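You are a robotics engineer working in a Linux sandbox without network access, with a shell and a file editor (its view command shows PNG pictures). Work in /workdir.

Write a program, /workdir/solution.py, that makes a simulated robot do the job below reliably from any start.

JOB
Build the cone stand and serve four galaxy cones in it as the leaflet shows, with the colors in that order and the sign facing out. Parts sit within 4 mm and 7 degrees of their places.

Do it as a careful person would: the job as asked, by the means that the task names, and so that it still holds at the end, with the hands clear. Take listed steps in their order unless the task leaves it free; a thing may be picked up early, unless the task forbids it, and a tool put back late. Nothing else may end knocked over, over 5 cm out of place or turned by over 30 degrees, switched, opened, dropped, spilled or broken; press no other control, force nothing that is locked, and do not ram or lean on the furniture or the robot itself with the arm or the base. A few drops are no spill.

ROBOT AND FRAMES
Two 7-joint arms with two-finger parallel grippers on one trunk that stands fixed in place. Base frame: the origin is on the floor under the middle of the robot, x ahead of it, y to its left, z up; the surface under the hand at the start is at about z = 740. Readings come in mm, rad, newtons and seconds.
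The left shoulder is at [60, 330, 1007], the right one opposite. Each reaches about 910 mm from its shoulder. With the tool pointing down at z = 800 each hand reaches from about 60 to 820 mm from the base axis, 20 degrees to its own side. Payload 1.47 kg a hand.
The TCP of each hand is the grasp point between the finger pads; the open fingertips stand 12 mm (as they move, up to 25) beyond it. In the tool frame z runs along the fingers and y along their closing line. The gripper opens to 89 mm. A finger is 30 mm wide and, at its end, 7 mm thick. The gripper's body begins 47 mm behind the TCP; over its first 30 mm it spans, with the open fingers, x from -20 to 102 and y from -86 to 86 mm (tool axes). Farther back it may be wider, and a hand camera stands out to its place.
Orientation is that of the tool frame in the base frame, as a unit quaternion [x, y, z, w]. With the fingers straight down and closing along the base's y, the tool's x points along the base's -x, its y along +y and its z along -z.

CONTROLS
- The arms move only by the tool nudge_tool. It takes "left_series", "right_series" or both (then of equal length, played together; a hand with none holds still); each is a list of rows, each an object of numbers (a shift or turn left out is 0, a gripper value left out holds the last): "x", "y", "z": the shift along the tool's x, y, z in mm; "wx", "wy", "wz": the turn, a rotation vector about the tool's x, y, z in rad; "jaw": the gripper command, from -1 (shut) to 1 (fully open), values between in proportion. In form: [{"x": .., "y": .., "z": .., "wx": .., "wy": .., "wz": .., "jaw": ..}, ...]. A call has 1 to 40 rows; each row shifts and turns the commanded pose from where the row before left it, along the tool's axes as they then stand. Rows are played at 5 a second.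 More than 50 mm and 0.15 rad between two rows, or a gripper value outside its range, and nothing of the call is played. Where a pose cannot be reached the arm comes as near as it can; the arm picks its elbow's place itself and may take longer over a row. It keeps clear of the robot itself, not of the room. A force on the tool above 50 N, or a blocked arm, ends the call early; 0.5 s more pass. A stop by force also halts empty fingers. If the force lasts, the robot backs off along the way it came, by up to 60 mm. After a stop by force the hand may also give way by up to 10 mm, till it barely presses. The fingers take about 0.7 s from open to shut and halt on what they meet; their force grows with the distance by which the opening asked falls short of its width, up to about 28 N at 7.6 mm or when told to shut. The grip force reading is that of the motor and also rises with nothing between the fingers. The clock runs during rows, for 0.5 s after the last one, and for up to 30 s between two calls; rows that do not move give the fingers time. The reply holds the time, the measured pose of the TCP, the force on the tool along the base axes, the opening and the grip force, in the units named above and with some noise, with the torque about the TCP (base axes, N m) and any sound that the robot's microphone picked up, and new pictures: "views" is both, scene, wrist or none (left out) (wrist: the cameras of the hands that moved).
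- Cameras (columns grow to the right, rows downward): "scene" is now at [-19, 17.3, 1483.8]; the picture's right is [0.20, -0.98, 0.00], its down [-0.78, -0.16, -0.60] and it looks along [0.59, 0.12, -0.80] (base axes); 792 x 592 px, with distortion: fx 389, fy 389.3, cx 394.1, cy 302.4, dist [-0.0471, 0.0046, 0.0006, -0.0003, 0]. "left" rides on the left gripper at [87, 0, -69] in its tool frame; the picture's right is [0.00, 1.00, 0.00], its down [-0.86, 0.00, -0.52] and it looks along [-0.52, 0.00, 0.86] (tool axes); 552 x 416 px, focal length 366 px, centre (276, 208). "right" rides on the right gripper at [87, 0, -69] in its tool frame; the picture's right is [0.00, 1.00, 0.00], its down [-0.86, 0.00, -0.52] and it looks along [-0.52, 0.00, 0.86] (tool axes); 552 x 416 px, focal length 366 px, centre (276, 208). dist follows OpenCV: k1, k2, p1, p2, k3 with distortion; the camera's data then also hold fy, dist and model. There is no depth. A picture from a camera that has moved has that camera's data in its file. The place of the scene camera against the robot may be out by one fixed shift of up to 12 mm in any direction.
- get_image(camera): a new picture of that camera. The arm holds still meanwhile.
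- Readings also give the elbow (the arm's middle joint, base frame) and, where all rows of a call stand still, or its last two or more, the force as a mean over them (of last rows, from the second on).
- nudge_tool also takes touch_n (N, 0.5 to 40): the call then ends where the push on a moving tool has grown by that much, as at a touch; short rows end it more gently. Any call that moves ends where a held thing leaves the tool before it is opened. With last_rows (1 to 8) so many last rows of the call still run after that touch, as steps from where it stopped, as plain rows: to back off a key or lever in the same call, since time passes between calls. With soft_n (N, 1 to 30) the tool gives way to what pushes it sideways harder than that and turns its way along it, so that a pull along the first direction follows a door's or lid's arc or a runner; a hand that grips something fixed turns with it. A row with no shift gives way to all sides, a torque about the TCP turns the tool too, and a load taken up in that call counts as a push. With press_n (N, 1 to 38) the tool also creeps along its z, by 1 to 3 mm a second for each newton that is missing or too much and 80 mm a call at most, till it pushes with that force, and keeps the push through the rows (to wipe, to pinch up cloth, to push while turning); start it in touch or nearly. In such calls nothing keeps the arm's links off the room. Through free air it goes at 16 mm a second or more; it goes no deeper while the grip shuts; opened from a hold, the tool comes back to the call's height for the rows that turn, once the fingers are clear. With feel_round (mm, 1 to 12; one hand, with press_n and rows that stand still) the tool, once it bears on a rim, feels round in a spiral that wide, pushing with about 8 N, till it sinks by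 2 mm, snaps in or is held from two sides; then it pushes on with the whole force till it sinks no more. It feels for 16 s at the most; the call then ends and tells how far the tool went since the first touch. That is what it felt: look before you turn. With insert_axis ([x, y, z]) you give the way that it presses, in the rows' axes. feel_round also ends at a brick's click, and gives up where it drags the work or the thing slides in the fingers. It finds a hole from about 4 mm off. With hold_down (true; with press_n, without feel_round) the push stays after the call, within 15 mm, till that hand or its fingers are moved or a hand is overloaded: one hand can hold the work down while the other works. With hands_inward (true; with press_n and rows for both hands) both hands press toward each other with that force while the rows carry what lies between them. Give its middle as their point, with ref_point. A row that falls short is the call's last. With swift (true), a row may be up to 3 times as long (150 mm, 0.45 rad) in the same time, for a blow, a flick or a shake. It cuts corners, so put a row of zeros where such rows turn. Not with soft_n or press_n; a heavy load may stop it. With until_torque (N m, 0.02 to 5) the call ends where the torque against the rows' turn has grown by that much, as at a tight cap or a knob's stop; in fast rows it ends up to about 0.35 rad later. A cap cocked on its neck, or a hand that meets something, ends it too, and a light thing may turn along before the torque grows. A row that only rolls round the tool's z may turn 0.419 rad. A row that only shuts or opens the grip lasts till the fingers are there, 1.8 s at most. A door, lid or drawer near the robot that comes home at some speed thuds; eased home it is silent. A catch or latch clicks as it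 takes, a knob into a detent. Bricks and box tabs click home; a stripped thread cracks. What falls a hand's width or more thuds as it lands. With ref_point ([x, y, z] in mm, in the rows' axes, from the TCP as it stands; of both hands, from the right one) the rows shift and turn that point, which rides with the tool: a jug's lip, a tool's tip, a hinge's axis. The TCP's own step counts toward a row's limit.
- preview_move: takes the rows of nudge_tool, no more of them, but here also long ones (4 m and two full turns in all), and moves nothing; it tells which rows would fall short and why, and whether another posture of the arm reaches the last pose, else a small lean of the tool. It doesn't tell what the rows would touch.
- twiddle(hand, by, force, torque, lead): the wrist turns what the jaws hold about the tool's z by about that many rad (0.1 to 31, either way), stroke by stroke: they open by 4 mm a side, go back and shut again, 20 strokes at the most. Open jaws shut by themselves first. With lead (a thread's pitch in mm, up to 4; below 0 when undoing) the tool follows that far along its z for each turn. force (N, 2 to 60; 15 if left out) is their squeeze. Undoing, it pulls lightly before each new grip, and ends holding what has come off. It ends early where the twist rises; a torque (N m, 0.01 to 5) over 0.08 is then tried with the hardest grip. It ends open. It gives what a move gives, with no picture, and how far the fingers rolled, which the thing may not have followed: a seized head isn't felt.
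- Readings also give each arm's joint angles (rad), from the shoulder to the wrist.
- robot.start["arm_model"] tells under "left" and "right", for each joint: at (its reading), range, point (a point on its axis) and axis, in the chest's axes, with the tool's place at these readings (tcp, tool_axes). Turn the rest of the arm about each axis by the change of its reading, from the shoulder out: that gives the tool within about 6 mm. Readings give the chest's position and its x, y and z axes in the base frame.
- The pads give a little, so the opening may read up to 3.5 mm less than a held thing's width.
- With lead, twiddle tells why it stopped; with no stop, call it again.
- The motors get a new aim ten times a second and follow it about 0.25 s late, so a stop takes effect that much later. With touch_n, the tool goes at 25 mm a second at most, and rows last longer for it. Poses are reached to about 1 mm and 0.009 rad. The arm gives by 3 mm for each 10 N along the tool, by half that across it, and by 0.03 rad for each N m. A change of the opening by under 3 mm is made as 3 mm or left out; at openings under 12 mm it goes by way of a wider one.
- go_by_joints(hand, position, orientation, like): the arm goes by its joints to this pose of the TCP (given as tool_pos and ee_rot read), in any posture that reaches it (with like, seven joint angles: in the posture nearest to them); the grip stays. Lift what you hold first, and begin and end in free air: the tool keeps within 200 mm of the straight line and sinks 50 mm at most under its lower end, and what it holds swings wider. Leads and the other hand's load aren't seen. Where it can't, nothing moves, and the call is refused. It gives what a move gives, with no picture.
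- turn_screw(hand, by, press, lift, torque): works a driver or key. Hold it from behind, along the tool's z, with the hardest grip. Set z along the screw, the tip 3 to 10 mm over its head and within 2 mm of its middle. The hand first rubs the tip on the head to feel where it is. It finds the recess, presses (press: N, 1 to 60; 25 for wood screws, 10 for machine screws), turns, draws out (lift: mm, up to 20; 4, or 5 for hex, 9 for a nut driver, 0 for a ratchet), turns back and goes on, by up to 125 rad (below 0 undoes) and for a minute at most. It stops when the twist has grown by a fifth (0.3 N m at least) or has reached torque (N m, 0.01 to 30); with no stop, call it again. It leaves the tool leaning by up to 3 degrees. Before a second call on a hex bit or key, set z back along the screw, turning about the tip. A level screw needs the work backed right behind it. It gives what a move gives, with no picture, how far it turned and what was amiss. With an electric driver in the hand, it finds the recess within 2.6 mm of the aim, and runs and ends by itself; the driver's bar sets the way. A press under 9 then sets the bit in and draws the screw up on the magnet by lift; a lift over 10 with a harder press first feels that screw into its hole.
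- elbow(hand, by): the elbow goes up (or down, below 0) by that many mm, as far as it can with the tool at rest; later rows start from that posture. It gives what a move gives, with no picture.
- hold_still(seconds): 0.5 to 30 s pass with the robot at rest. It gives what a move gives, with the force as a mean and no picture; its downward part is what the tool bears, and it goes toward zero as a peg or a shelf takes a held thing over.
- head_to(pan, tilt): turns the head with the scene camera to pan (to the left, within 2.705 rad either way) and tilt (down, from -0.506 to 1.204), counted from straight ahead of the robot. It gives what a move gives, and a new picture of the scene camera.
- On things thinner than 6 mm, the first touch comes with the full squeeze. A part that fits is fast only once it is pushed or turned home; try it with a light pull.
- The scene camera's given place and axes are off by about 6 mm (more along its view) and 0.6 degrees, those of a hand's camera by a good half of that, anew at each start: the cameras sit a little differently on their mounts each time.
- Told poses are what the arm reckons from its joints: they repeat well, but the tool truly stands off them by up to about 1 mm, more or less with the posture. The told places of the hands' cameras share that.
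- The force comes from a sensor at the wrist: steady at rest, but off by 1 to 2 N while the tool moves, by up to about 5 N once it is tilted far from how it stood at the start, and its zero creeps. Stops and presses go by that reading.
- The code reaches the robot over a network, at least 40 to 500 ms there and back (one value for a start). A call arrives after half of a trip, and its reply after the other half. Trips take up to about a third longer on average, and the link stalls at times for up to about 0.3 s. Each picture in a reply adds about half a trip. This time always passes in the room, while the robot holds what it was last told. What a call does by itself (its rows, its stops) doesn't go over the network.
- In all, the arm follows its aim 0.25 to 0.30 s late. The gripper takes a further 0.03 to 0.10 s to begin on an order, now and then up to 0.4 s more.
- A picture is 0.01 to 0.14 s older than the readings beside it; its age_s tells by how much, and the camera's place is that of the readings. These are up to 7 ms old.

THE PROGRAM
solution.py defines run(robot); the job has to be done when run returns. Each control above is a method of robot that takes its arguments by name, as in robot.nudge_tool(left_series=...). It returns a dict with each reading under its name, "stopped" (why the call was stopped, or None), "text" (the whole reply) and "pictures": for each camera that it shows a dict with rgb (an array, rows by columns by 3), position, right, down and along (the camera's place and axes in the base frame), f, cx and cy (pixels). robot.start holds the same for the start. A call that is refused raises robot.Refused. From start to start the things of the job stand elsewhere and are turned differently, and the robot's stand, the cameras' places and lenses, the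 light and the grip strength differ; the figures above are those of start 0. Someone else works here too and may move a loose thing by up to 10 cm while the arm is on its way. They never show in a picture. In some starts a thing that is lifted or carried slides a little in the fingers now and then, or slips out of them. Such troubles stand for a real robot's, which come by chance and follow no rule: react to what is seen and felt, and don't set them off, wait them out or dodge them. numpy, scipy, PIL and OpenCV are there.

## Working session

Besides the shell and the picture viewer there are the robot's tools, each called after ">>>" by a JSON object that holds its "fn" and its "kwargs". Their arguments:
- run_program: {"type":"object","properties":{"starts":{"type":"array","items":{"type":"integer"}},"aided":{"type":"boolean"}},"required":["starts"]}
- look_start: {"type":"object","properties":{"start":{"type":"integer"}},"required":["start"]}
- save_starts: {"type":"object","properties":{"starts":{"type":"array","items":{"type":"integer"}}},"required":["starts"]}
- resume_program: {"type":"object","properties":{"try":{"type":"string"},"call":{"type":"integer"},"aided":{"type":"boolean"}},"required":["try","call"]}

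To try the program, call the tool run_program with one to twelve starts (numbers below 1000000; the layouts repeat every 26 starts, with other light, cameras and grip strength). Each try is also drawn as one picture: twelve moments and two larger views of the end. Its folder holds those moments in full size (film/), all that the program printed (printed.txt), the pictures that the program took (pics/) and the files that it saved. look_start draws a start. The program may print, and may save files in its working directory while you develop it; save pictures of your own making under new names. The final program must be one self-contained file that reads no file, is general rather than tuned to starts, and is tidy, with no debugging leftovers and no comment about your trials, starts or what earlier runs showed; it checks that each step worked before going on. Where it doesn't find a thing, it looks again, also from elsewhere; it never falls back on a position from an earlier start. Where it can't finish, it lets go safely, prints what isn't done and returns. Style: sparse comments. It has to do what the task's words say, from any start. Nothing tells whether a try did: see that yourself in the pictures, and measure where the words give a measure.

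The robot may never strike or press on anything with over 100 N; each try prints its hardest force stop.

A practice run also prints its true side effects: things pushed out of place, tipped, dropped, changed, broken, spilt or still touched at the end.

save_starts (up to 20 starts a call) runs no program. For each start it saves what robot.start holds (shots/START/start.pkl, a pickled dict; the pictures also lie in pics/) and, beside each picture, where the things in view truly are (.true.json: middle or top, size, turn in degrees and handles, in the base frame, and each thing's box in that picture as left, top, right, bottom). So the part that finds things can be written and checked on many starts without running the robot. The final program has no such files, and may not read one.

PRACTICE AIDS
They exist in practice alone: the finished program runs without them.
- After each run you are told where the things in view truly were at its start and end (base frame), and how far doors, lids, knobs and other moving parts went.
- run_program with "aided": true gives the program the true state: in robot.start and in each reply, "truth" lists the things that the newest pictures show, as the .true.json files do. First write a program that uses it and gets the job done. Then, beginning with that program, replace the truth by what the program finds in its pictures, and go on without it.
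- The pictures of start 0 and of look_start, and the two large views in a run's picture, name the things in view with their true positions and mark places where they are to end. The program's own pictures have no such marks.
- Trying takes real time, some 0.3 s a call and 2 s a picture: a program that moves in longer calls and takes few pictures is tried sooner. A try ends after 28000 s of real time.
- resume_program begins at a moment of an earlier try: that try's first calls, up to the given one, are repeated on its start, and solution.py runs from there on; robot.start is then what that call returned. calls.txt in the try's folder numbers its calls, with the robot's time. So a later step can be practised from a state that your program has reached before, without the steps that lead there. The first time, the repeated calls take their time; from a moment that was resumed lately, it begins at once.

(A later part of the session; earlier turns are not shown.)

```bash
cd /workdir/dev; cat src/f_*.py
```

```text
# ---------------------------------------------------------------- grips

LEAST_PLAY, HOVER = 6.0, 24.0
LOOKS = (100.0, 45.0)
# By how much the fingers pinch the things that the full squeeze would break.
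PINCH = {"cone": 4.2, "wafer": 2.5}
# How far a part goes into its seat.
DEPTH = {"sign": 10, "pillar": 9, "rail": 9, "cone": 86, "ball": 9, "wafer": 26}


def pinches(contacts, pitches, depths, best_pitch, offsets=(0,), sides=(np.eye(4),), skews=(0,)):
    """Poses of the fingertips in a thing's frame, with their costs. The fingers come down its z axis, pitched about
    their closing line, and pass a contact (x, z, cost) by a depth."""
    slants = [(turn("x", skew) @ turn("y", -pitch) @ turn("x", 180), abs(pitch - best_pitch) / 30 + abs(skew) / 11)
              for skew in skews for pitch in pitches]
    return [(side @ shift(x, 0, z) @ slant @ shift(offset, 0, depth),
             cost + extra + (depths[0] - depth) / 5 + abs(offset) / 8) for side, (x, z, cost), (slant, extra), depth, offset
            in itertools.product(sides, contacts, slants, depths, offsets)]


class Grips:
    """The ways to hold a kind of thing: the tool's pose in the thing's frame, the width held and a cost. Slight grips
    serve only to bring a thing nearer. spins are the turns that leave the thing as it is, and play is how much wider
    the fingers open to take it."""

    def __init__(self, kind, play, spin, firm, slight=()):
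        thing, rows = Thing(kind, np.eye(4)), []
        skin = np.vstack([solid.skin(1.5) for solid in thing.model.solids])
        for i, (tip, cost) in enumerate([*firm, *slight]):
            x, y, z = carry(inverse(tip), skin).T
            held = np.flatnonzero((np.abs(x) < 15) & (np.abs(z + 20) < 18.5))
            if len(held) < 3:
                continue
            ends = held[[y[held].argmin(), y[held].argmax()]]
            width = np.ptp(y[ends])
            T = tip @ shift(0, y[ends].mean(), -fingertip(width))
            if i >= len(firm) and kind not in FLAT:
                # Pads that end short of the thickest place may squeeze the thing out.
                cost += (180 - angle(*skin[ends, :2])) / 4
            if cost < 32 and thing.gap(carry(T, hand_skin(width + 5))).min() > 0:
                rows.append((T, width, cost, i < len(firm)))
        self.T, self.width, self.cost, self.firm = map(np.array, zip(*rows))
        self.play, self.spins = play, turn("z", np.arange(0, 360, spin))


def by_faces(sides):
    return pinches([(0, 15, 0), (-26, 15, 1), (26, 15, 1)], range(-60, 61, 15), (21, 15, 9), 0, sides=sides)


GRIPS = {
    "sign": Grips("sign", 36, 360, by_faces(turn("z", [0, 180])),
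                  by_faces(turn("z", [0, 180]) @ turn("x", 180))
                  + pinches([(28, 0, 3)], (0, -10, -20, -30), (2, 0, -2, -4, -6), -15,
                            sides=(turn("x", [[90], [-90]]) @ turn("z", [0, 180])).reshape(-1, 4, 4))),
    "pillar": Grips("pillar", 20, 10, pinches([(0, 27, 0)], range(-60, 91, 15), (21, 16, 11, 6), 0),
                    pinches([(0, 27, 3), (0, 0, 3)], range(30, 151, 15), (7, 3, -1, -5), 90, (0, -9, 9))),
    "rail": Grips("rail", 16, 180, pinches([(0, 0, 0)], range(-30, 31, 15), (9, 2), 0),
                  pinches([(x, 0, abs(x) / 30) for x in range(-136, 137, 34)], range(-45, 46, 15), (9, 2, -2, -6), 0,
                          skews=(0, -8, 8))),
    "cone": Grips("cone", 14, 5, pinches([(0, 53, 0)], range(-135, 136, 15), (16, 11, 6), 0),
                  pinches([(0, z, 4) for z in range(54, -22, -15)], [*range(-150, -59, 10), *range(60, 151, 10)],
                          (5, 2, -1, -4), 0, (0, -9, 9), skews=(0, -11, 11))),
    "ball": Grips("ball", 16, 5, pinches([(0, -11, 0)], range(-60, 91, 10), (7,), 20, (0, 9)),
                  pinches([(0, -8, 3)], range(35, 61, 5), (4, 1, -2), 20, (0, 6, 11))
                  + pinches([(0, -8, 0)], range(100, 281, 10), (7,), 0)),
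    "wafer": Grips("wafer", 18, 5, pinches([(0, 25, 0)], range(-60, 91, 15), (20, 15, 10, 3.5), 0),
                   pinches([(0, z, 3) for z in (40, 30, 15, 0)], range(30, 151, 15), (3.5, 0, -4, -9, -14), 90)),
    "cone board": Grips("cone board", 20, 360, pinches([(0, 65, 0), (-74, 65, 1), (74, 65, 1)], (-20, 0, 20), (11,), 0,
                                                       sides=turn("z", [0, 180]))),
}


def takings(part):
    """The turns under which a grip can be taken, with their costs: rods have two ends, and the sign tips in its
    holder."""
    spins = GRIPS[part.kind].spins
    if part.kind in TWO_ENDED:
        spins = np.concatenate([spins, turn("x", 180) @ spins])
    if part.kind == "sign" and part.axis[2] > 0.94:
        leans = np.arange(-18, 19, 2)
        return shift(z=-22) @ turn("x", leans) @ shift(z=22), np.abs(leans) / 2
    return spins, np.zeros(len(spins))


def laid(kind):
    """The poses in which a thing may be let go over the origin, with their costs. A cone tips over from its tip, and
    the sign can stand on an end."""
    tilts = {"cone": [(78.3, 0), (62, 15), (45, 30)], "pillar": [(0, 0), (90, 0)], "wafer": [(90, 0), (0, 15)],
             "ball": [(0, 0), (42, 2), (110, 6)], "sign": [(0, 0), (90, 1), (-90, 1)]}
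    ways = [(turn("z", azimuth) @ turn("y", tilt), cost) for tilt, cost in tilts.get(kind, [(0, 0)])
            for azimuth in range(0, 360, 45 if tilt or kind in FLAT else 360)]
    return [(moved(T, UP * (TABLE - carry(T, MODELS[kind].skin)[:, 2].min())), cost) for T, cost in ways]


def strain(arm, T):
    """A cost for stretching the arm to each pose."""
    spare = arm.spare(T)
    return np.where((spare > 0) & (T[..., 2, 2] < 0.1), 6 / (2 + np.abs(spare) / 4), np.inf)


def cramp(room):
    """A cost for having so little room round the hand."""
    return np.where(room > 0.7, np.maximum(10 - room, 0) ** 2 / 14, np.inf)


def over_table(poses, gaps):
    """How far the hand stays above the table, for rows of poses with one opening to a row."""
    corners = np.swapaxes(hand_skin(gaps)[:, HAND_CORNERS], 1, 2)
    return (poses[..., 2, :3] @ corners - SKIN_MARGIN[HAND_CORNERS]).min(-1) + poses[..., 2, 3] - TABLE


def awkwardness(arm, poses, widths, play, things, rise=0.0):
    """A cost for having the hand at each pose, coming or going along its fingers, and holding its width at that
    rise above it. Infinite where that can't be done."""
    widths = np.broadcast_to(widths, len(poses))
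    cost = np.maximum(strain(arm, poses), strain(arm, moved(poses, UP * rise)))
    room = np.where(cost < np.inf, np.minimum(over_table(poses[:, None], widths + play)[:, 0], 10), 0)
    checks = [(play, back, 0) for back in (0, 20, *LOOKS)] + [(0, 0, up) for up in (0, *np.arange(rise, 10, -35))]
    for wider, back, up in checks:
        live = room > 0.7
        if live.any():
            at = moved(poses[live], UP * up) @ shift(z=-back)
            room[live] = np.minimum(room[live], hand_room(at, widths[live] + wider, things, 10))
    cost += cramp(room)
    T = poses[cost < np.inf]
    if len(T):
        q, reached = arm.solve(np.concatenate([T, T @ shift(z=-LOOKS[0]), moved(T, UP * max(rise, 20))]))
        links = np.where(reached, arm.room(q, things), 0).reshape(3, -1).min(0)
        ease = np.maximum(15 - links, 0) / 5 + 0.12 * (q[:len(T), [2, 4, 6]] ** 2).sum(1)
        cost[cost < np.inf] += np.where(links > 0, ease, np.inf)
    return cost


def putting(arm, kind, goal, hold, width, things, rise):
    """The tool's poses that put a held thing at a goal, best first, and their costs."""
    spins = GRIPS[kind].spins
    poses = goal @ spins[::1 + len(spins) // 37] @ hold
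    cost = awkwardness(arm, poses, width, 8, things, rise)
    order = np.argsort(cost)[:np.sum(cost < np.inf)]
    return poses[order], cost[order]


def way_out(arm, T, part, width, things):
    """Two poses that take a gripped part from where it rests up into free air, or None."""
    upright = abs(part.axis[2]) > 0.94
    if upright:
        firsts = [part.axis * np.sign(part.axis[2]) * (DEPTH[part.kind] + 6)]
    else:
        firsts = [UP * 12] + [d for length in (15, 30, 50) for d in ring(length, 4, 12)]
    inward = unit((arm.shoulder - T[:3, 3]) * [1, 1, 0])
    points = carry(part.T, part.model.shell)
    least = np.minimum(clearance(points, things), 3) - 1.2
    for first, second in itertools.product(firsts, (UP * 50, UP * 50 + inward * 15, UP * 45 + inward * 40)):
        offsets = np.vstack([np.linspace(0 * first, first, 8)[1:], np.linspace(first, first + second, 14)[1:]])
        poses = moved(T, offsets)
        if (arm.spare(poses).min() > -1 and (clearance(points + offsets[7 * upright:, None], things) > least).all()
                and hand_room(poses, width, things).min() > 0.3):
            return poses[[6, -1]]
    return None


Taking = collections.namedtuple("Taking", "cost arm part hold width spin")


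def best_taking(arms, part, things, seat=None, limit=np.inf):
    """A good way to take a part and, if a seat is given, to put it there. None if there is none below the limit."""
    grips, (spins, fuss), best = GRIPS[part.kind], takings(part), None
    usable = grips.firm | (seat is None)
    holds, widths = grips.T[usable], grips.width[usable]
    poses = part.T @ spins @ holds[:, None]
    low = cramp(np.vstack([over_table(poses[i:i + 300], widths[i:i + 300] + LEAST_PLAY)
                           for i in range(0, len(poses), 300)]))
    for arm in sorted(arms, key=lambda arm: np.linalg.norm(arm.shoulder - part.p)):
        own = grips.cost[usable, None] + fuss + arm.doubts(poses)
        bounds, seating = own + low + strain(arm, poses), {}
        order = np.argsort(bounds, axis=None)[:min(np.sum(bounds < np.inf), 12000)]
        for batch in np.split(order, range(150, len(order), 150)):
            grip, spin = np.unravel_index(batch[bounds.flat[batch] < limit - 2.5], bounds.shape)
            if not len(grip):
                break
            cost = own[grip, spin] + awkwardness(arm, poses[grip, spin], widths[grip], LEAST_PLAY, things)
            for _ in range(30):
                i = cost.argmin()
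                g, held = grip[i], part.at(part.T @ spins[spin[i]])
                if cost[i] >= limit:
                    break
                if seat is not None and g not in seating:
                    ways = putting(arm, part.kind, seat, holds[g], widths[g], things, DEPTH[part.kind] + HOVER)
                    seating[g] = ways[1].min(initial=np.inf)
                total = cost[i] + seating.get(g, 0)
                if total >= limit:
                    cost[grip == g] = np.inf
                elif way_out(arm, held.T @ holds[g], held, widths[g], things) is not None:
                    best, limit = Taking(total, arm, part, holds[g], widths[g], spins[spin[i]]), total
                cost[i] = np.inf
    return best


Shove = collections.namedtuple("Shove", "cost arm start way length pressed")


def shoves(arm, part, things, top):
    """Ways to move a part to more room with shut fingers: from behind or, if it is flat, pressing on it."""
    points = carry(part.T, part.model.skin)
    low, high = points[:, 2].min(), points[:, 2].max()
    points = points[::1 + len(points) // 300]
    least = np.minimum(clearance(points, things), 3) - 2
    leans = np.vstack([[0, 0], grid(range(0, 360, 45), (25, 45, 60, 75))])
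    slants = (turn("z", leans[:, :1]) @ turn("y", leans[:, 1:]) @ turn("z", -leans[:, :1])
              @ turn("z", range(0, 360, 90)) @ turn("x", 180)).reshape(-1, 4, 4)
    tips = moved(slants, np.abs(slants[:, 2, :2]) @ [[0, 0, 15.5], [0, 0, 7]]) @ shift(z=-fingertip(0))

    def unease(by):
        footprint = (points + by) * [1, 1, 0] + UP * (TABLE + 4)
        room = min(thing.gap(footprint).min() for thing in things)
        brink = np.minimum(footprint - top.min(0), top.max(0) - footprint)[:, :2].min()
        return (np.maximum([35 - room, 80 - brink, np.linalg.norm(part.p + by - arm.shoulder) - 740], 0) / [2, 3, 8]).sum()

    for azimuth, pressed in itertools.product(range(0, 360, 15), (False, True)[:1 + (part.kind in FLAT and high < low + 35)]):
        middle = shift(*part.p[:2]) @ turn("z", azimuth)
        way, local, gap = middle[:3, 0], carry(inverse(middle), points), 0 if pressed else 10
        clear = (clearance(points + np.arange(5, 161, 5)[:, None, None] * way, things) > least).all(1)
        farthest = 5 * np.cumprod(clear).sum()
        if farthest < 20:
            continue
        spots = [(0, 0, high + 3)] if pressed else [
            (local[np.abs(local[:, 1] - aside) < 16, 0].min() - 21, aside, z)
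            for aside in (0, *np.percentile(local[:, 1], [20, 80])) for z in (low + 2.5, (low + high) / 2)]
        poses = np.concatenate([middle @ shift(*spot) @ tips for spot in spots])
        cost = np.repeat([0 if pressed else abs(aside) / 6 + (z - low) / 5 for _, aside, z in spots], len(tips))
        cost = cost + 6 * poses[:, 2, 2] + awkwardness(arm, poses, 0, 0, [*things, part])
        for length in range(10 - gap, farthest + 1, 10):
            poses, cost = poses[cost < np.inf], cost[cost < np.inf]
            if not len(poses):
                break
            there = cost + awkwardness(arm, moved(poses, (length + gap) * way), 0, 0, things)
            cost[there == np.inf] = np.inf
            if length >= 20 and there.min() < np.inf:
                yield Shove(there.min() + length / 30 + unease(length * way), arm, poses[there.argmin()], way,
                            length + gap, pressed)


def viewpoints(arm, target, things, reach, count, tilts=(0, 20, 40)):
    """Tool poses from which the camera sees a thing well, as unlike each other as may be."""
    ways = grid(np.arange(0, 360, 45), tilts, np.arange(0, 360, 45))
    cameras = (pose(p=target.p) @ turn("z", ways[:, 0]) @ turn("y", -ways[:, 1]) @ turn("x", 180)
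               @ turn("z", ways[:, 2]) @ shift(0, 0.08 * reach, -reach))
    T = cameras @ inverse(CAMERA)
    cost = awkwardness(arm, T, OPEN, 0, things) + ways[:, 1] / 40
    points, others = carry(target.T, target.model.core[:16]), [thing for thing in things if thing is not target]
    good = np.flatnonzero(cost < 4)
    if not len(good):
        return []
    T, eyes = T[good], cameras[good, :3, 3]
    rays = points[:, None] + unit(eyes[:, None] - points)[:, :, None] * np.arange(12, 150, 5.0)[:, None]
    cost, chosen = cost[good] + 8 * (clearance(rays, others, 2.0) < 0).any(2).mean(1), []
    if target.kind == "sign":
        cost += 8 * unit(eyes - target.p) @ target.T[:3, 1]
    if target.kind in ("pillar", "wafer"):
        cost -= 6 * np.sin(np.radians(angle(eyes - target.p, target.axis)))
    for _ in range(count):
        unlike = [np.minimum(angle(T[:, :3, 0], other[:3, 0]) / 35, 2.5) * (target.kind == "base")
                  + np.minimum(angle((other @ CAMERA)[:3, 3] - target.p, eyes - target.p), 35) / 10 for other in chosen]
        chosen.append(T[(cost - np.min(unlike or [0], 0)).argmin()])
    return chosen
```

```bash
cd /workdir/dev; cat src/g_*.py
```

```text
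# ---------------------------------------------------------------- the table

def pointing(x, y, z, azimuth=0, tilt=0):
    """The tool pointing down, or tilted outward, with its camera toward the azimuth."""
    return shift(x, y, z) @ turn("z", azimuth) @ turn("y", -tilt) @ turn("x", 180)


def apart(things):
    """The things without those that are at the place of an earlier one."""
    return [thing for i, thing in enumerate(things) if all(distance(thing.T, other.T) > 30 for other in things[:i])]


def looking_down(x, y, azimuth):
    return shift(x, y, TABLE + 430) @ turn("z", azimuth - 90) @ turn("x", 180) @ inverse(CAMERA)


PARKED = {"left": pointing(260, 640, 1100, 60), "right": pointing(260, -640, 1100, -60)}
SWEEP = {"left": [(380, 540, 15), (580, 660, 15), (800, 620, 10), (800, 430, 0), (620, 400, 0), (640, 170, 0),
                  (380, 250, 0)],
         "right": [(400, -330, 0), (600, -340, 0), (810, -300, 0), (780, -130, 10), (610, -50, 15), (380, -40, 15)]}
SWEEP_SHIFTS = ((0, 0, 0), (-70, -60, 30))
COUNTS = {"leaflet": 1, "base": 1, "rail": 1, "cone board": 1, "topping board": 1, "sign": 1, "wafer": 4, "ball": 4,
          "cone": 4, "pillar": 2}
# Where the parts go on the base, in the leaflet's order.
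SEATS = {"sign": [shift(0, SLOT_Y, 25)], "pillar": [shift(x, ROW_Y, 42) for x in PILLAR_X],
         "rail": [shift(0, ROW_Y, 79)],
         **{kind: [shift(x, ROW_Y, z) for x in CONE_X] for kind, z in [("cone", 56.5), ("ball", 127.5), ("wafer", 162.5)]}}
PLACES = [(kind, slot) for kind in SEATS for slot in range(len(SEATS[kind]))]
# How far a seated part may seem to be off: sideways, in height and in lean. One that isn't home stands much higher.
LEEWAY = {"sign": (5, 3, 7), "rail": (5, 3, 1.1), "wafer": (11, 12, 14)}
STANDS_ON = {"rail": "pillar", "ball": "cone"}
HOLDERS = {"sign": ("topping board", [shift(146, -15, 32) @ turn("z", -90)]),
           "wafer": ("topping board", [shift(x, -48, 43.5) for x in WAFER_X]),
           "pillar": ("topping board", [shift(x, -48, 51) for x in BLOCK_X]),
           "cone": ("cone board", [shift(x, 50, 63) for x in RACK_X])}
LOOK_ALIKES = {"ball": ["sign"], "cone": ["ball", "cone board", "rail"], "topping board": ["ball"], "rail": ["base"],
               "wafer": ["sign", "cone"], "sign": ["ball", "topping board"], "pillar": ["base", *SEATS]}
SURE, LIKELY = 0.5, 0.35


class Table:
    """What is known of the things on the table, and the looking that keeps it true."""

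    def __init__(self, robot):
        readings = dict(robot.start)
        self.robot, self.arms = robot, [Arm(robot, side, readings) for side in HANDS]
        self.things, self.maybe, self.forgotten = [], [], []
        self.top, self.order, self.begun = None, [None] * 4, False

    def all(self, *kinds):
        return [thing for thing in self.things if thing.kind in kinds]

    def the(self, kind):
        return self.all(kind)[0]

    def but(self, *things):
        return [thing for thing in self.things if thing not in things]

    def forget(self, thing):
        self.things.remove(thing)
        self.forgotten.append(thing)

    def missing(self):
        return [kind for kind, count in COUNTS.items() if len(self.all(kind)) < count]

    def seat(self, kind, slot):
        """Where a part belongs. A wafer's seat is in its ball, wherever that leans."""
        seat = self.the("base").T @ SEATS[kind][slot]
        ball = self.sitter("ball", slot) if kind == "wafer" else None
        return moved(seat, (ball.p + 22 * ball.axis - seat[:3, 3]) * [1, 1, 0]) if ball else seat

    def seats(self, kind):
        return [self.seat(*place) for place in PLACES if place[0] == kind and self.all("base")]

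    def sitter(self, kind, slot, leeway=None):
        """The part that sits on a seat, if one does."""
        seat = self.seat(kind, slot)
        for part in self.all(kind):
            off, lean = part.p - seat[:3, 3], angle(part.axis, seat[:3, 2])
            lean = min(lean, 180 - lean) if kind in TWO_ENDED else lean
            if kind == "sign":
                lean = max(lean, angle(part.T[:3, 0], seat[:3, 0]))
            near = np.less([np.hypot(*off[:2]), abs(off[2]), lean], leeway or LEEWAY.get(kind, (8, 5.5, 12)))
            if near.all() and part.colour in (None, self.order[slot]):
                return part
        return None

    def seated(self):
        """The parts that are in place."""
        return {self.sitter(*place) for place in PLACES if self.all("base")} - {None}

    def open_seats(self):
        return [place for place in PLACES if not (self.all("base") and self.sitter(*place))]

    def covered(self):
        """The seated parts that bear another one, which hides them."""
        seated = self.seated()
        return [part for part in seated if any(
            STANDS_ON.get(other.kind) == part.kind and (other.kind == "rail" or distance(other.T, part.T) < 85)
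            for other in seated)]

    def refit(self, thing, views, hiding=()):
        """A known thing as the views show it, and its score. Near a seat, the fit starts from there as well."""
        starts = [(thing.at(thing.alike(seat)), 1.5, 0.1) for seat in self.seats(thing.kind) if distance(seat, thing.T) < 30]
        others = [*self.but(thing), *hiding]
        fits = [(rate(guess, views, others, spread_of(guess, slack), reaches=(14, 9, 6, 4, 3, 2)), favour)
                for guess, slack, favour in [(thing, 3.0, 0), *starts]]
        return max(fits, key=lambda pair: score_of(pair[0]) + pair[1])[0]

    def correct(self, thing, T):
        """Sets a thing's pose. The base takes along what sits on it."""
        for part in self.seated() if thing.kind == "base" else ():
            part.T = T @ inverse(thing.T) @ part.T
        thing.T = T

    def use(self, arm):
        """Takes the other hand out of the way, and unwinds an arm that has turned over at the shoulder."""
        for other in self.arms:
            unwind = other.wound and not other.load
            if unwind or (other is not arm and distance(other.T, PARKED[other.side]) > 20):
                other.travel(PARKED[other.side], self.things)
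            if unwind:
                with contextlib.suppress(Trouble):
                    other.swing(PARKED[other.side])
        return arm

    def look_from(self, arm, poses):
        self.use(arm).open_to(OPEN)
        views = []
        for T in poses:
            with contextlib.suppress(NoWay):
                arm.travel(T, self.things)
                views.append(arm.look())
        return views

    def nearest(self, thing):
        return min(self.arms, key=lambda arm: np.linalg.norm(arm.shoulder - thing.p))

    def look_at(self, target, reach, count):
        """Views of a thing or a place with the hand that is nearer to it."""
        arm = self.nearest(target)
        return self.look_from(arm, viewpoints(arm, target, self.things, reach, count))

    def sweep(self, aside=(0, 0, 0)):
        return [view for arm in self.arms
                for view in self.look_from(arm, [looking_down(*spot) for spot in np.add(SWEEP[arm.side], aside)])]

    def survey(self):
        """Looks the whole table over, and measures each hand camera's place against the base."""
        for arm in self.arms:
            arm.swing(PARKED[arm.side])
        scene = View(self.robot.get_image(camera="scene")["pictures"]["scene"], np.eye(4))
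        views = []
        for aside in SWEEP_SHIFTS:
            views += self.sweep(aside)
            self.top = table_top(views)
            self.things = search("leaflet", [scene] + views, [], 1, self.top[self.top[:, 0] > 600])
            bases = search("base", views, self.things, 1, self.top)
            if self.things and bases:
                break
        else:
            raise Stuck("the leaflet or the base could not be found")
        guesses = bases[0], bases[0].at(bases[0].T @ FLIP)
        base = max((rate(guess, views, self.things, spread_of(guess)) for guess in guesses), key=score_of)[0]
        self.things.append(base)
        for arm in self.arms[::-1]:
            views += self.look_from(arm, viewpoints(arm, base, self.things, 340, 4, (10, 25, 40)))
            own = [view for view in views if view.side == arm.side]
            arm.mount, base.T = calibrate(base, own)
            for view in own:
                view.remount(arm.mount)
        self.take_stock(views)
        self.read_leaflet(views)
        self.begun = True

    def read_leaflet(self, views):
        """The order of the colours in the leaflet's view from above, from left to right as seen from the sign."""
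        leaflet = self.the("leaflet")
        readings = []
        for dx, dy in grid(range(-12, 13, 3), range(-9, 10, 3)):
            dots = [tints_on(leaflet, carry(PAGE, ring(6, 1, 8, x + dx, 52 + dy)), views, []) for x in LEAFLET_DOTS]
            if all(len(dot) for dot in dots):
                readings.append(name_colours([np.median(dot, 0) for dot in dots]))
        note("leaflet", *min(readings, key=lambda reading: reading[1]))
        self.order = min(readings, key=lambda reading: reading[1])[0]

    def guesses(self, kind, views):
        """Where a thing of this kind may be: in its holder, on its seat, or wherever the colours suggest."""
        poses = [thing.T for thing in self.forgotten if thing.kind == kind]
        if kind == "cone board":
            under = [frame(UP, rail.T[:3, 0], [*rail.p[:2], TABLE]) for rail in self.all("rail")]
            return [Thing(kind, T) for T in poses + [T @ way @ shift(y=52) for T in under for way in (np.eye(4), FLIP)]]
        holder, places = HOLDERS.get(kind, (None, []))
        poses += [board.T @ place for board in self.all(holder) for place in places]
        poses += self.seats(kind)
        lacking = COUNTS[kind] - len(self.all(kind))
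        ways = {"base": [np.eye(4), FLIP], "rail": [shift(x) for x in (0, -68, 68)],
                "topping board": [way @ shift(x) for way in (np.eye(4), shift(-20, 40) @ FLIP @ shift(20, -40))
                                  for x in range(-32, 33, 16)]}.get(kind, [np.eye(4)])
        count = 1 if MODELS[kind].radius > 100 else 4 + 5 * lacking
        spots = self.top if kind in FIXTURES else ledges(self.top, self.all("rail", *FIXTURES[1:]))
        found = [thing for masked in [LOOK_ALIKES.get(kind, []), []][:1 + self.begun]
                 for thing in search(kind, views, self.all("leaflet", kind, *masked), count, spots)]
        return [Thing(kind, T) for T in poses] + [thing.at(thing.T @ way) for thing in found for way in ways]

    def riders(self, thing):
        """What is fixed to a thing, and helps to tell its pose."""
        if thing.kind == "topping board":
            return [Thing(kind, thing.T @ place) for kind in ("sign", "wafer") for place in HOLDERS[kind][1]
                    if all(distance(part.T, thing.T @ place) < 10 for part in self.all(kind)[:1])]
        return []

    def seek(self, kind, views):
        """Adds the things of a kind that the views show and that aren't known yet."""
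        rated = [rate(guess, views, self.things, spread_of(guess), self.riders(guess)) for guess in self.guesses(kind, views)]
        if self.begun and kind in SEATS:
            likeliest = apart([thing for thing, _ in sorted(filter(score_of, rated), key=score_of, reverse=True)])[:3]
            rated += [tumble(thing, views, self.things) for thing in likeliest]
        for thing, score in sorted(rated, key=score_of, reverse=True):
            inside = carry(thing.T, thing.model.core)
            clash = [other for other in self.all(kind, *SOLID) if np.mean(other.gap(inside) < -1) > 0.15]
            if len(self.all(kind)) < COUNTS[kind] and score and (kind in FLAT or not clash):
                note("seek", thing, score)
                if score > SURE and len(tints_on(thing, thing.model.core, views, self.things)) > 1.2 * len(inside):
                    self.things.append(thing)
                elif score > SURE / 2:
                    self.maybe.append(thing)

    def account(self, views):
        """Brings what is known into line with the views."""
        self.maybe = []
        for thing in self.but(*self.covered()):
            found, score = self.refit(thing, views)
            note("check", thing, found, score)
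            if score is not None and score < LIKELY:
                self.forget(thing)
            elif score_of((found, score)) > SURE:
                self.correct(thing, found.T)
        for kind in self.missing():
            self.seek(kind, views)
        balls = self.all("ball")
        tints = [np.median(tints_on(ball, ball.model.core, views, self.but(ball)), 0) if ball.colour is None
                 else [*COLOURS[ball.colour], 0] for ball in balls]
        for ball, name in zip(balls, name_colours(tints)[0] if balls else ()):
            ball.colour = name

    def take_stock(self, views):
        """Accounts for every thing. What the views don't show is looked for from near by, and all over the table."""
        def closer():
            unsure = [thing for thing in self.forgotten[-2:] + self.maybe if thing.kind in self.missing()]
            return [view for thing in apart(unsure)[:3] for view in self.look_at(thing, 240, 2)]

        fresh = views
        for more in (closer, self.sweep, closer, lambda: self.sweep(SWEEP_SHIFTS[1]), closer, list):
            if fresh:
                self.account(views)
            if not self.missing():
                self.forgotten = []
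                return
            fresh = more()
            views = views + fresh
        raise Stuck(f"a {self.missing()[0]} could not be found")
```

```bash
cd /workdir/dev; cat src/h_*.py
```

```text
# ---------------------------------------------------------------- the job

# Offsets at which a part is tried if it doesn't go straight in, and how coarse they are for each kind.
HOPS = np.array([(x, y, 0) for x, y in [(0, 0), (1, 0), (-1, 0), (2, 0), (-2, 0), (0.5, 0.9), (-0.5, -0.9), (-0.5, 0.9),
                                        (0.5, -0.9), (1.5, 0.9), (-1.5, -0.9), (-1.5, 0.9), (1.5, -0.9), (0, 1.8),
                                        (0, -1.8), (3, 0), (-3, 0)]])
HOP_SIZE = {"sign": 1.3, "pillar": 1.0, "rail": 1.3, "cone": 4.0, "ball": 2.0, "wafer": 1.5}

# A part that stops no higher than this above its seat has gone in.
SLACK = {"sign": 6, "pillar": 4.5, "rail": 3, "cone": 5, "ball": 4.5, "wafer": 12}

MOST_STEPS, MOST_IN_VAIN = 80, 16


class Job(Table):
    arm = board_home = None

    def stand(self):
        """The base and what sits fast on it."""
        return [self.the("base"), *filter(None, [self.sitter("rail", 0)])]

    def on_stand(self, part):
        return self.the("base").gap(np.r_[part.p[:2], TABLE + 9]) < 10

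    # ------------------------------------------------------------ taking

    def renew(self, thing, views, hiding=()):
        """Corrects a thing's pose from close views. Tells whether they bear it out."""
        found, score = self.refit(thing, views, hiding)
        if score is not None and score < (0.88 if thing.kind == "sign" else 0.65) and thing.kind in SEATS:
            found, score = max((found, score), tumble(found, views, [*self.but(thing), *hiding]), key=score_of)
        note("renew", thing, found, score)
        if score and score > LIKELY:
            self.correct(thing, found.T)
        return score is None or score > LIKELY

    def face_view(self, arm, thing):
        """A view of the sign's face, since views along the fingers show only its edge. None for other things."""
        return self.look_from(arm, viewpoints(arm, thing, self.things, 220, 1)) if thing.kind == "sign" else []

    def approach(self, arm, thing, hold, width):
        """Comes up to a thing with open fingers, and makes sure of its pose on the way."""
        plays = spaced(LEAST_PLAY, min(GRIPS[thing.kind].play, OPEN - width), 3)
        room = hand_room(np.array([thing.T @ hold] * len(plays)), width + plays, self.but(thing), 4)
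        self.arm = arm
        planned, views = thing.T, self.face_view(self.use(arm), thing)
        arm.open_to(width + plays[room >= min(room[0], 4) - 0.3].max())
        arm.travel(thing.T @ hold @ shift(z=-LOOKS[0]), self.things)
        for back in LOOKS:
            arm.reach(thing.T @ hold @ shift(z=-back), 8)
            views.append(arm.look())
            if not self.renew(thing, views):
                self.forget(thing)
                raise Trouble(f"the {thing} is no longer where it was")
            if angle(thing.T[:3, :3].T, planned[:3, :3].T).max() > 20 or distance(thing.T, planned) > 25:
                raise NoWay(f"the {thing} lies otherwise than it seemed")

    def grip(self, arm, thing, T, width):
        try:
            arm.reach(T, 5, touch_n=7)
            if thing.kind in PINCH:
                arm.nip(width, PINCH[thing.kind])
            else:
                arm.open_to(0)
            note("gripped", thing, float(arm.read("grip_force")), arm.asked, arm.gap, width)
            if abs(arm.gap - width + 2) > 5 or arm.gap < arm.asked + 1:
                raise Trouble(f"the grip on the {thing} failed")
        except Trouble:
            self.back_out(arm, width + LEAST_PLAY + 2)
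            raise

    def take(self, taking):
        arm, part, hold, width = taking.arm, taking.part, taking.spin @ taking.hold, taking.width
        others = self.but(part)
        arm.failed_grips.append(part.T @ hold)
        self.approach(arm, part, hold, width)
        T, held = part.T @ hold, part.at(part.T @ taking.spin)
        way = way_out(arm, T, held, width, others)
        if way is None or hand_room(T, arm.gap, others) < -0.5:
            raise NoWay(f"the {part} has to be taken another way")
        self.grip(arm, part, T, width)
        arm.load, arm.source = held.at(inverse(arm.T) @ held.T), held.T
        self.things.remove(part)
        arm.load_view = arm.look()
        for T in way:
            arm.reach(T, 5, touch_n=20, rough=True)
        self.weigh_up(arm, arm.look())
        arm.failed_grips.pop()

    def drag(self, board, goal):
        """Slides the cone board over the table by its rack."""
        arm, grips, others = self.nearest(board), GRIPS[board.kind], self.but(board)
        cost = grips.cost + sum(awkwardness(arm, T @ grips.T, grips.width, LEAST_PLAY, others) for T in (board.T, goal))
        if cost.min() == np.inf:
            raise Trouble(f"no hand can get at the {board}")
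        hold, width = grips.T[cost.argmin()], grips.width[cost.argmin()]
        self.approach(arm, board, hold, width)
        self.grip(arm, board, board.T @ hold, width)
        before = arm.T
        try:
            arm.reach(goal @ inverse(board.T) @ before, 4, rough=True, touch_n=25)
        finally:
            after = arm.T @ inverse(before) @ board.T
            board.T = frame(UP, after[:3, 0], [*after[:2, 3], TABLE])
            views = self.back_out(arm, OPEN, LOOKS[1:] + LOOKS[:1])
        self.renew(board, views)

    def back_out(self, arm, gap, looks=()):
        """Opens the fingers and draws them back, with views on the way."""
        arm.load, start, views = None, arm.T, []
        arm.open_to(min(gap, OPEN))
        for back in looks or LOOKS[1:]:
            arm.slide(start @ shift(z=-back), 7)
            views += [arm.look()] if looks else []
        return views

    def weigh_up(self, arm, view):
        """Follows the load where it has slid or swung in the fingers since the last look."""
        before, hold = arm.load_view, arm.load.T
        if before.agrees(view, arm.load.at(before.tool @ hold)):
            note("still", arm.load.at(view.tool @ hold))
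            return
        across = np.abs(hold[1, :3]) > 0.7
        upright = min(abs((seen_in.tool @ hold)[2, 2]) for seen_in in (before, view)) > 0.94
        spread = np.r_[(1.2, 1.2, 8) if upright else np.where(across, 0.7, 4), np.where(across, 5, 1)]
        downs = [unit(seen_in.tool[2, :3] * [-1, 0, -1]) for seen_in in (view, before)[:2 - upright]]

        def apparent(seen_in, guess):
            """The load's pose in the hand and its score, in which the edges that a slide would move count most."""
            found, share, count = fit(arm.load.at(seen_in.tool @ guess), [seen_in], spread, self.things, (12, 7, 4, 3, 2))
            if count:
                _, normals, offset, strength = match([found], seen_in, self.things, 3)
                level = np.abs(normals[:, 1]) > 0.7
                share = (share + np.sum(level * (np.abs(offset) < 1.5) * (strength > 0.15)) / (level.sum() + 2)) / 2
            return inverse(seen_in.tool) @ found.T, share * min(count / 60, 1)

        (old, usual), pads = apparent(before, hold), shift(z=fingertip(arm.gap) - 10)
        best = apparent(view, old)
        for stage, (drops, swings, bar) in enumerate([(range(0, 26, 5), (-10, 0, 10), 0.96),
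                                                      ((0, 8, 16), range(-96, 97, 12), 0.6), ((-6, 0, 6), (-8, 0, 8), 0.8)]):
            if best[1] < bar * usual:
                start = best[0] if stage == 2 else old
                fits = [apparent(view, shift(*drop * down) @ pads @ turn("y", swing) @ inverse(pads) @ start)
                        for down in downs for drop in drops for swing in swings]
                best = max([best, *[(T, 0.92 * share) for T, share in fits]], key=score_of)
        note("weigh", arm.load.at(view.tool @ hold), arm.load.at(view.tool @ best[0] @ inverse(old) @ hold), best[1])
        arm.load.T, arm.load_view = best[0] @ inverse(old) @ hold, view
        if best[1] < 0.5 * usual or angle(arm.load.axis, hold[:3, 2]) > 20:
            raise Trouble(f"the {arm.load} has swung in the hand")

    # ------------------------------------------------------------ putting

    def bring(self, arm, goal, rise):
        """Carries the load to above a goal, turned whichever way suits the arm, and returns the view from there."""
        for _ in range(4):
            poses = putting(arm, arm.load.kind, goal, inverse(arm.load.T), arm.gap, self.things, rise)[0]
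            arm.travel(moved(poses[:8], UP * rise), self.things)
            view, planned = arm.look(), arm.load.T
            self.weigh_up(arm, view)
            if distance(arm.load.T, planned) < 8 and angle(arm.load.axis, planned[:3, 2]) < 8:
                return view
        raise Trouble(f"the {arm.load} keeps sliding in the hand")

    @staticmethod
    def tool_for(arm, goal):
        """The tool's pose that puts the load at the goal with the least turn from the present one."""
        return arm.carried.alike(goal) @ inverse(arm.load.T)

    def sight(self, arm, view, kind, slot):
        """The pose of the seat below the load, as a view shows it."""
        base, *riders = self.stand()
        hiding = [*self.but(base, *riders), arm.carried]
        found, share, count = fit(base, [view], (1, 1, 0.01, 0.01, 0.01, 0.3), hiding, (5, 3, 2), riders)
        note("stand", base, found, share, count)
        if count > 150 and share < 0.35:
            raise Trouble("the stand is no longer where it was")
        if count > 60 and share > SURE:
            self.correct(base, found.T)
        ball = self.sitter("ball", slot) if kind == "wafer" else None
        if ball and not self.renew(ball, [view], [arm.carried]):
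            raise Trouble("the ball is no longer on its seat")
        return self.seat(kind, slot)

    def put(self, arm, kind, slot):
        depth = DEPTH[kind]
        for hops in [HOPS[:3], HOPS[:9], np.vstack([HOPS[:1], HOPS[9:]])][:1 if kind == "ball" else 3]:
            view = self.bring(arm, self.seat(kind, slot), depth + HOVER)
            T = self.tool_for(arm, self.sight(arm, view, kind, slot))
            arm.reach(moved(T, UP * (depth + 7)), 6)
            for hop in carry(turn("z", heading(T[:3, 1]) + 90), hops * HOP_SIZE[kind]):
                if self.insert(arm, T, hop):
                    return self.release(arm)
            arm.reach(moved(T, UP * (depth + HOVER)), 5, rough=True)
        raise Trouble(f"the {arm.load} doesn't go in")

    def insert(self, arm, T, hop):
        """Lowers the load until it touches. Tells whether it is home."""
        kind = arm.load.kind
        aim, near = moved(T, hop), 17 if kind == "cone" else DEPTH[kind] + 3
        if kind == "cone":
            # The tip swings about the hole in the rail.
            pivot = shift(*(T @ arm.load.T @ [0, 0, 15, 1])[:3])
            aim = pivot @ twist(np.r_[0, 0, 0, hop[1], -hop[0], 0] / 72) @ inverse(pivot) @ T
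        stopped = arm.slide(moved(aim, UP * near), 4, touch_n=4)
        stopped = stopped or arm.slide(moved(aim, UP * -5), 1.3, touch_n=4)
        short = arm.T[2, 3] - aim[2, 3]
        note("insert", kind, hop[:2], short, bool(stopped), arm.read("force"))
        if short < SLACK[kind]:
            return True
        arm.slide(moved(arm.T, UP * max(near - short, 4)), 3)
        return False

    def release(self, arm):
        """Lets go, and sees whether the part stayed."""
        part = arm.carried
        self.things.append(part)
        views = self.back_out(arm, arm.gap + 10, LOOKS[::-1]) + self.face_view(arm, part)
        if not self.renew(part, views):
            self.forget(part)
            raise Trouble(f"the {part} didn't stay where it was put")

    def resting_place(self, arm, seat):
        """A free place on the table for the load, if possible one from which it can be taken to its seat. Failing
        any, the place that it came from."""
        load, hold = arm.load, inverse(arm.load.T)
        spots = grid(range(360, 720, 30), np.arange(-420, self.the("cone board").p[1], 30), [TABLE + 5])
        room = np.min([thing.gap(spots) for thing in self.things], 0) - load.model.radius
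        cost = np.maximum(70 - room, 0) / 8 + sum(np.abs(np.linalg.norm(spots - other.shoulder, axis=1) - 600)
                                                  for other in self.arms) / 150
        best = np.inf, arm.source
        for _ in range(4):
            spot = spots[cost.argmin()]
            cost[np.linalg.norm(spots - spot, axis=1) < 90] = np.inf
            for T, there in laid(load.kind):
                rest = shift(*spot[:2]) @ T
                there += putting(arm, load.kind, rest, hold, arm.gap, self.things, HOVER)[1].min(initial=np.inf)
                if there < best[0] and clearance(carry(rest, load.model.shell) + 9 * UP, self.things).min() > 5:
                    back = best_taking(self.arms, load.at(rest), self.things, seat, min(best[0] - there, 30))
                    best = min(best, (there + (back.cost if back else 40), rest), key=lambda pair: pair[0])
            if best[0] < 22:
                break
        note("rest", best[0])
        return best[1]

    def lay_down(self, arm, seat):
        rest = self.resting_place(arm, seat)
        self.bring(arm, rest, HOVER)
        T = self.tool_for(arm, rest)
        arm.reach(moved(T, UP * 8), 5, rough=True, touch_n=4)
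        arm.slide(moved(T, UP * -3), 1.5, touch_n=3)
        self.release(arm)

    # ------------------------------------------------------------ the steps

    def advance(self):
        """Seats one part of the first step that isn't done, or brings one nearer."""
        kind = self.open_seats()[0][0]
        slots = [slot for name, slot in self.open_seats() if name == kind]
        seated = [self.sitter(kind, slot, (30, 30, 30)) for slot in range(len(SEATS[kind]))]
        pairs = [(seated[slot], slot) for slot in slots if seated[slot]] or [
            (part, self.order.index(part.colour) if part.colour else slots[0])
            for part in self.all(kind) if part not in seated]
        pairs.sort(key=lambda pair: (not self.on_stand(pair[0]), np.linalg.norm(self.nearest(pair[0]).shoulder - pair[0].p)))
        for part in self.but(*self.seated(), *self.all(kind, *FIXTURES)):
            if self.on_stand(part) or any(self.blocks(part, kind, slot) for slot in slots):
                return self.relay([(part, 0)])
        for part, slot in pairs:
            taking = best_taking(self.arms, part, self.but(part), self.seat(kind, slot))
            if taking:
                note("plan", part, slot, True, taking.cost, taking.arm.side, taking.width)
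                self.take(taking)
                return self.put(taking.arm, kind, slot)
        return self.relay(pairs)

    def blocks(self, part, kind, slot):
        """Whether a part lies in the way of another one down to its seat."""
        column = carry(moved(self.seat(kind, slot), UP * [[0], [30], [60]]), MODELS[kind].shell)
        return part.gap(column).min() < 2

    def relay(self, pairs):
        """Brings one of some parts to a place from which it can be taken to its seat."""
        for part, slot in pairs:
            taking = best_taking(self.arms, part, self.but(part))
            if self.make_room(part, taking.cost - 5 if taking else np.inf):
                return None
            if taking:
                note("plan", part, slot, False, taking.cost, taking.arm.side, taking.width)
                self.take(taking)
                return self.lay_down(taking.arm, self.seat(part.kind, slot))
        return self.dislodge(pairs[0][0])

    def dislodge(self, part):
        """Looks closely at a part that no hand can take, and pushes it to where there is more room."""
        before = part.T
        self.take_stock(self.look_at(part, 240, 3))
        if part not in self.things or distance(before, part.T) > 3:
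            return
        shove = min((shove for arm in self.arms for shove in shoves(arm, part, self.but(part), self.top)),
                    key=lambda shove: shove.cost, default=None)
        if not shove:
            raise Stuck(f"no hand can get at the {part}")
        note("shove", part, shove.cost, shove.way, shove.length, shove.pressed)
        arm = self.arm = self.use(shove.arm)
        arm.open_to(0)
        arm.travel(shove.start @ shift(z=-LOOKS[0]), self.things)
        blocked = arm.slide(shove.start, 5, touch_n=4)
        if shove.pressed:
            arm.slide(moved(arm.T, UP * -25), 2, touch_n=3)
            arm.slide(moved(arm.T, shove.way * shove.length), 3, press_n=6, insert_axis=(-arm.T[2, :3]).tolist())
        elif not blocked:
            arm.slide(moved(arm.T, shove.way * shove.length), 4, touch_n=4)
        part.T = moved(part.T, (arm.T - shove.start)[:3, 3] * [1, 1, 0])
        self.forget(part)
        arm.slide(moved(arm.T, 4 * (UP if shove.pressed else -shove.way)), 4)
        self.back_out(arm, 0, LOOKS[:1])

    def free_way(self, board, goal):
        """Whether the board can slide to a goal without meeting anything that stands clear of it now."""
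        others = [thing for thing in self.but(board) if board.gap(carry(thing.T, thing.model.shell)).min() > 3]
        skin = board.model.skin[board.model.skin[:, 2] > 4][::5]
        return clearance(carry(between(board.T, goal, 15), skin), others).min() > 2

    def make_room(self, part, limit):
        """Draws the cone board back if that lets a hand take the part at a cost below the limit."""
        board = self.the("cone board")
        if self.board_home is None and part.kind == "cone" and self.sitter("rail", 0):
            for way in (110, 80, 50):
                goal = moved(board.T, -way * board.T[:3, 0] * np.sign(board.T[0, 0]))
                things = [*self.but(part, board), board.at(goal)]
                if self.free_way(board, goal) and best_taking(self.arms, part, things, limit=limit):
                    note("drag", way, limit)
                    self.board_home = board.T
                    self.drag(board, goal)
                    self.take_stock(self.look_at(part, 260, 2))
                    return True
        return False

    def tidy(self):
        """Puts the cone board back."""
        board = self.the("cone board")
        if distance(board.T, self.board_home) > 10:
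            self.drag(board, self.board_home)
        self.board_home = None

    def recover(self):
        """Frees the hand in use, and looks round the place where things went wrong."""
        spot = Thing("ball", shift(*(self.forgotten[-1].T if self.forgotten else self.arm.T)[:2, 3], TABLE + 30))
        if self.arm.load:
            self.lay_down(self.arm, self.seat(self.arm.load.kind, 0))
        self.take_stock(self.look_at(spot, 360, 3))

    def inspect(self):
        """Looks the whole stand over."""
        base = self.the("base")
        self.take_stock([view for x in (-70, 70)
                         for view in self.look_at(Thing("ball", base.T @ shift(x, ROW_Y, 125)), 300, 2)])

    def build(self):
        inspected, troubled, left = False, False, []
        for _ in range(MOST_STEPS):
            note("step")
            left.append(len(self.open_seats()))
            if len(left) > MOST_IN_VAIN and np.diff(left)[-MOST_IN_VAIN:].min() >= 0:
                break
            try:
                if troubled or self.missing():
                    self.recover()
                    troubled = False
                elif self.board_home is not None and all(kind != "cone" for kind, _ in self.open_seats()):
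                    self.tidy()
                elif self.open_seats():
                    inspected = False
                    self.advance()
                elif not inspected:
                    self.inspect()
                    inspected = True
                else:
                    return self.use(None)
            except Trouble as trouble:
                print(trouble)
                note("trouble", trouble)
                troubled = troubled or not isinstance(trouble, NoWay)
        raise Stuck("too much has gone wrong")

    def give_up(self, reason):
        """Puts down what is held, takes the hands away and tells what is left to do."""
        print(f"The job is not finished: {reason}.")
        for arm in self.arms:
            with contextlib.suppress(Trouble, Stuck):
                if arm.load:
                    self.lay_down(arm, None)
            with contextlib.suppress(Trouble):
                if arm.load:
                    arm.slide(moved(arm.T, UP * (TABLE - arm.T[2, 3])), 4, touch_n=4)
                    self.back_out(arm, arm.gap + 8)
                arm.travel(PARKED[arm.side], self.things)
        left = self.open_seats()
        print("Not in place:", ", ".join(f"{kind} {slot + 1}" for kind, slot in left) or "nothing that was seen")


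def note(*what):
    pass


def run(robot):
    job = Job(robot)
    try:
        job.survey()
        job.build()
    except (Stuck, Trouble) as reason:
        job.give_up(reason)
    else:
        print("The stand is built and the four cones are served.")
```

```bash
cd /workdir/dev; cp -r src src_bak9; cat t_sum.py t_ev.py job0.py lib.py t_end.py| head -120; ls /workdir/runs | tail -8
```

```text
"""terse digest of runs: t_sum.py RUNPREFIX [v]"""
import glob,sys,re
for f in sorted(glob.glob(f'/workdir/runs/{sys.argv[1]}*/notes.txt')):
    print('==',f.split('/')[-2]); cur=''; L=open(f).read().splitlines()
    for l in L:
        m=re.match(r'\[(\d+) p(-?\d+) (\d+)s\] (\w+) ?(.*)',l)
        if not m: cur+='\n'+l[:150]; continue
        n,p,t,w,r=m.groups()
        if w=='step': print(cur) if cur else 0; cur=f'{n}:'
        elif w=='plan':
            x=re.match(r'(.*?)@\[(\d+), (-?\d+).*? (\d) (True|False) ([\d.]+) (\w+)',r); cur+=f' {x[1]}({x[2]},{x[3]})>{x[4] if x[5]=="True" else "relay"} {x[7][0].upper()}{float(x[6]):.0f}'
        elif w in('renew','weigh','check','stand','still','tumble'):
            x=re.match(r'(.*?) \[.*?\] d\[(.*?)\] ([\d.]+)deg (\S+)( \d+)?(?: err\[(.*?)\] tilt([\d.]+)/(\d+))?',r)
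            d=sum(float(a)**2 for a in x[2].split(','))**.5; e=sum(float(a)**2 for a in x[6].split(','))**.5 if x[6] else 0
            te=(abs(float(x[7])-int(x[8])) if re.search('ball|cone',x[1]) else abs(min(float(x[7]),180-float(x[7]))-min(int(x[8]),180-int(x[8])))) if x[6] else 0
            low=x[4]!='None' and float(x[4])<(0.55 if w!='stand' or int(x[5])>100 else -1)
            if w=='weigh' or d>3 and x[1]!='leaflet' or float(x[3])>5 or low or e>3 or te>3.5 or (x[4]=='None' and w=='renew'): cur+=f' [p{p} {w} {x[1]} d{d:.1f}/{x[3]}° s{x[4]}'+(f' e{e:.1f}/{te:.0f}°' if x[6] else '')+']'
        elif w=='insert': cur+=' i'+re.search(r'\] (-?[\d.]+)',r)[1][:-1]
        elif w=='gripped': x=r.split(); cur+=f' g{float(x[-2])-float(x[-1]):.1f}'+(f'/{float(x[-4]):.0f}N' if float(x[-3])>0 else '')
        elif w=='seek':
            s=float(r.split()[-1])
            if (cur and cur[0].isdigit() and s>0.25) or 0.25<s<0.62: cur+=f' [p{p} seek {r.split("^")[0]} {s if "^" in r else ""}]'
        elif w=='leaflet': cur+=' '+''.join(a[:2] for a in re.findall(r"'(\w+)'",r))
        else: cur+=f' [p{p} {w} {r[:110]}]'
    print(cur, t+'s')
from lib import *
d,get,n=run_views(sys.argv[1]); ims=[]; lab=[]
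for a in sys.argv[2:]:
    i=int(a); v=get(i); im=None
    for w,pi,kind,T0,T1,oth in d['ev']:
        if pi==i: im=draw(v,[Thing(kind,T1)],[Thing(*o) for o in oth] if w=='renew' else [],im=im,col=(0,255,0) if w=='weigh' else (0,255,255))
    ims.append(im if im is not None else v.rgb.astype(np.uint8)); lab.append(a)
sheet(ims,'/tmp/a.png',4 if len(ims)>6 else 3,0.72 if len(ims)>6 else 0.9,lab)
from lib import *
import types
exec(open('/workdir/dev/h.py').read().split('def _f(x)')[0])
def job_at(run,call):
    d=pickle.load(open(glob.glob(f'/workdir/runs/{run}*/log.pkl')[0],'rb'))
    s=dict(start(0)); R={}
    for r in d['log']:
        if r['n']<=call: R.update(r)
    s.update({k:v for k,v in R.items() if k!='pictures'})
    J=Job(types.SimpleNamespace(start=s,Refused=KeyError)); load_state(J,d['ck'][call]); return J,d
import glob,sys,pickle,time
sys.path.insert(0,'/workdir/dev')
for _f in sorted(glob.glob('/workdir/dev/src/*.py')): exec(compile(open(_f).read(),_f,'exec'))
from data import load,start
from sheet import sheet
def draw(view,things,others=(),sc=2,col=(0,255,0),im=None):
    if im is None: im=cv2.resize(np.clip(view.rgb,0,255).astype(np.uint8),None,fx=sc,fy=sc,interpolation=cv2.INTER_CUBIC)
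    for t in things:
        for pts,n,cue in outline(t,view,[o for o in others if o is not t]):
            for u,v in (view.project(pts)+0.5)*sc: 
                if 0<=int(v)<im.shape[0]-1 and 0<=int(u)<im.shape[1]-1: im[int(v):int(v)+2,int(u):int(u)+2]=col
    return im
def run_views(run):
    d=pickle.load(open(glob.glob(f'/workdir/runs/{run}*/log.pkl')[0],'rb')); V=[]; R={}
    for r in d['log']:
        R.update(r)
        for c,p in r.get('pictures',{}).items():
            V.append((c,p,R.get(c+'_finger_gap'),r.get('truth')))
    def get(i):
        c,p,g,t=V[i]; v=View({**p,'rgb':cv2.imdecode(p['rgb'],1)},d['mounts'].get(c,np.eye(4)),c,g); v.truth=t; v.side=c; return v
    return d,get,len(V)
def note(*w): pass
"""offsets of parts from their nominal places (in the base's frame), from the last truth seen"""
from lib import *
for f in sorted(sum([glob.glob(f'/workdir/runs/{a}*/log.pkl') for a in sys.argv[1:]],[])):
    d=pickle.load(open(f,'rb')); base=[Thing(*w) for w in d['world'] if w[0]=='base'][0]; seen={}
    for r in d['log']:
        for x in r.get('truth') or []:
            k=[k for k,nm in dict(sign='sign',pillar='pillar',rail='rail',cone='waffle',ball='ball',wafer='wafer r').items() if nm in x['name']]
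            if 'stand base' in x['name']: b=x
            if not k: continue
            p=carry(inverse(base.T),[x['centre']])[0]
            for i,S in enumerate(SEATS[k[0]]):
                if np.linalg.norm(p-S[:3,3])<12: seen[k[0],i]=(p-S[:3,3],x['tilt'])
    print(f.split('/')[-2],'base err',(base.p-b['centre']).round(1),*[f"{k[:2]}{i}:{o[0]:.0f},{o[1]:.0f}"+(f',z{o[2]:.0f}' if abs(o[2])>1.5 else '')+(f'/{t}°' if 1<t<179 else '') for (k,i),(o,t) in sorted(seen.items(),key=lambda s:PLACES.index(s[0])) if k not in('sign','pillar')])
037_start40
037_start42
037_start46
041_start121
041_start136
041_start139
041_start150
041_start151
```

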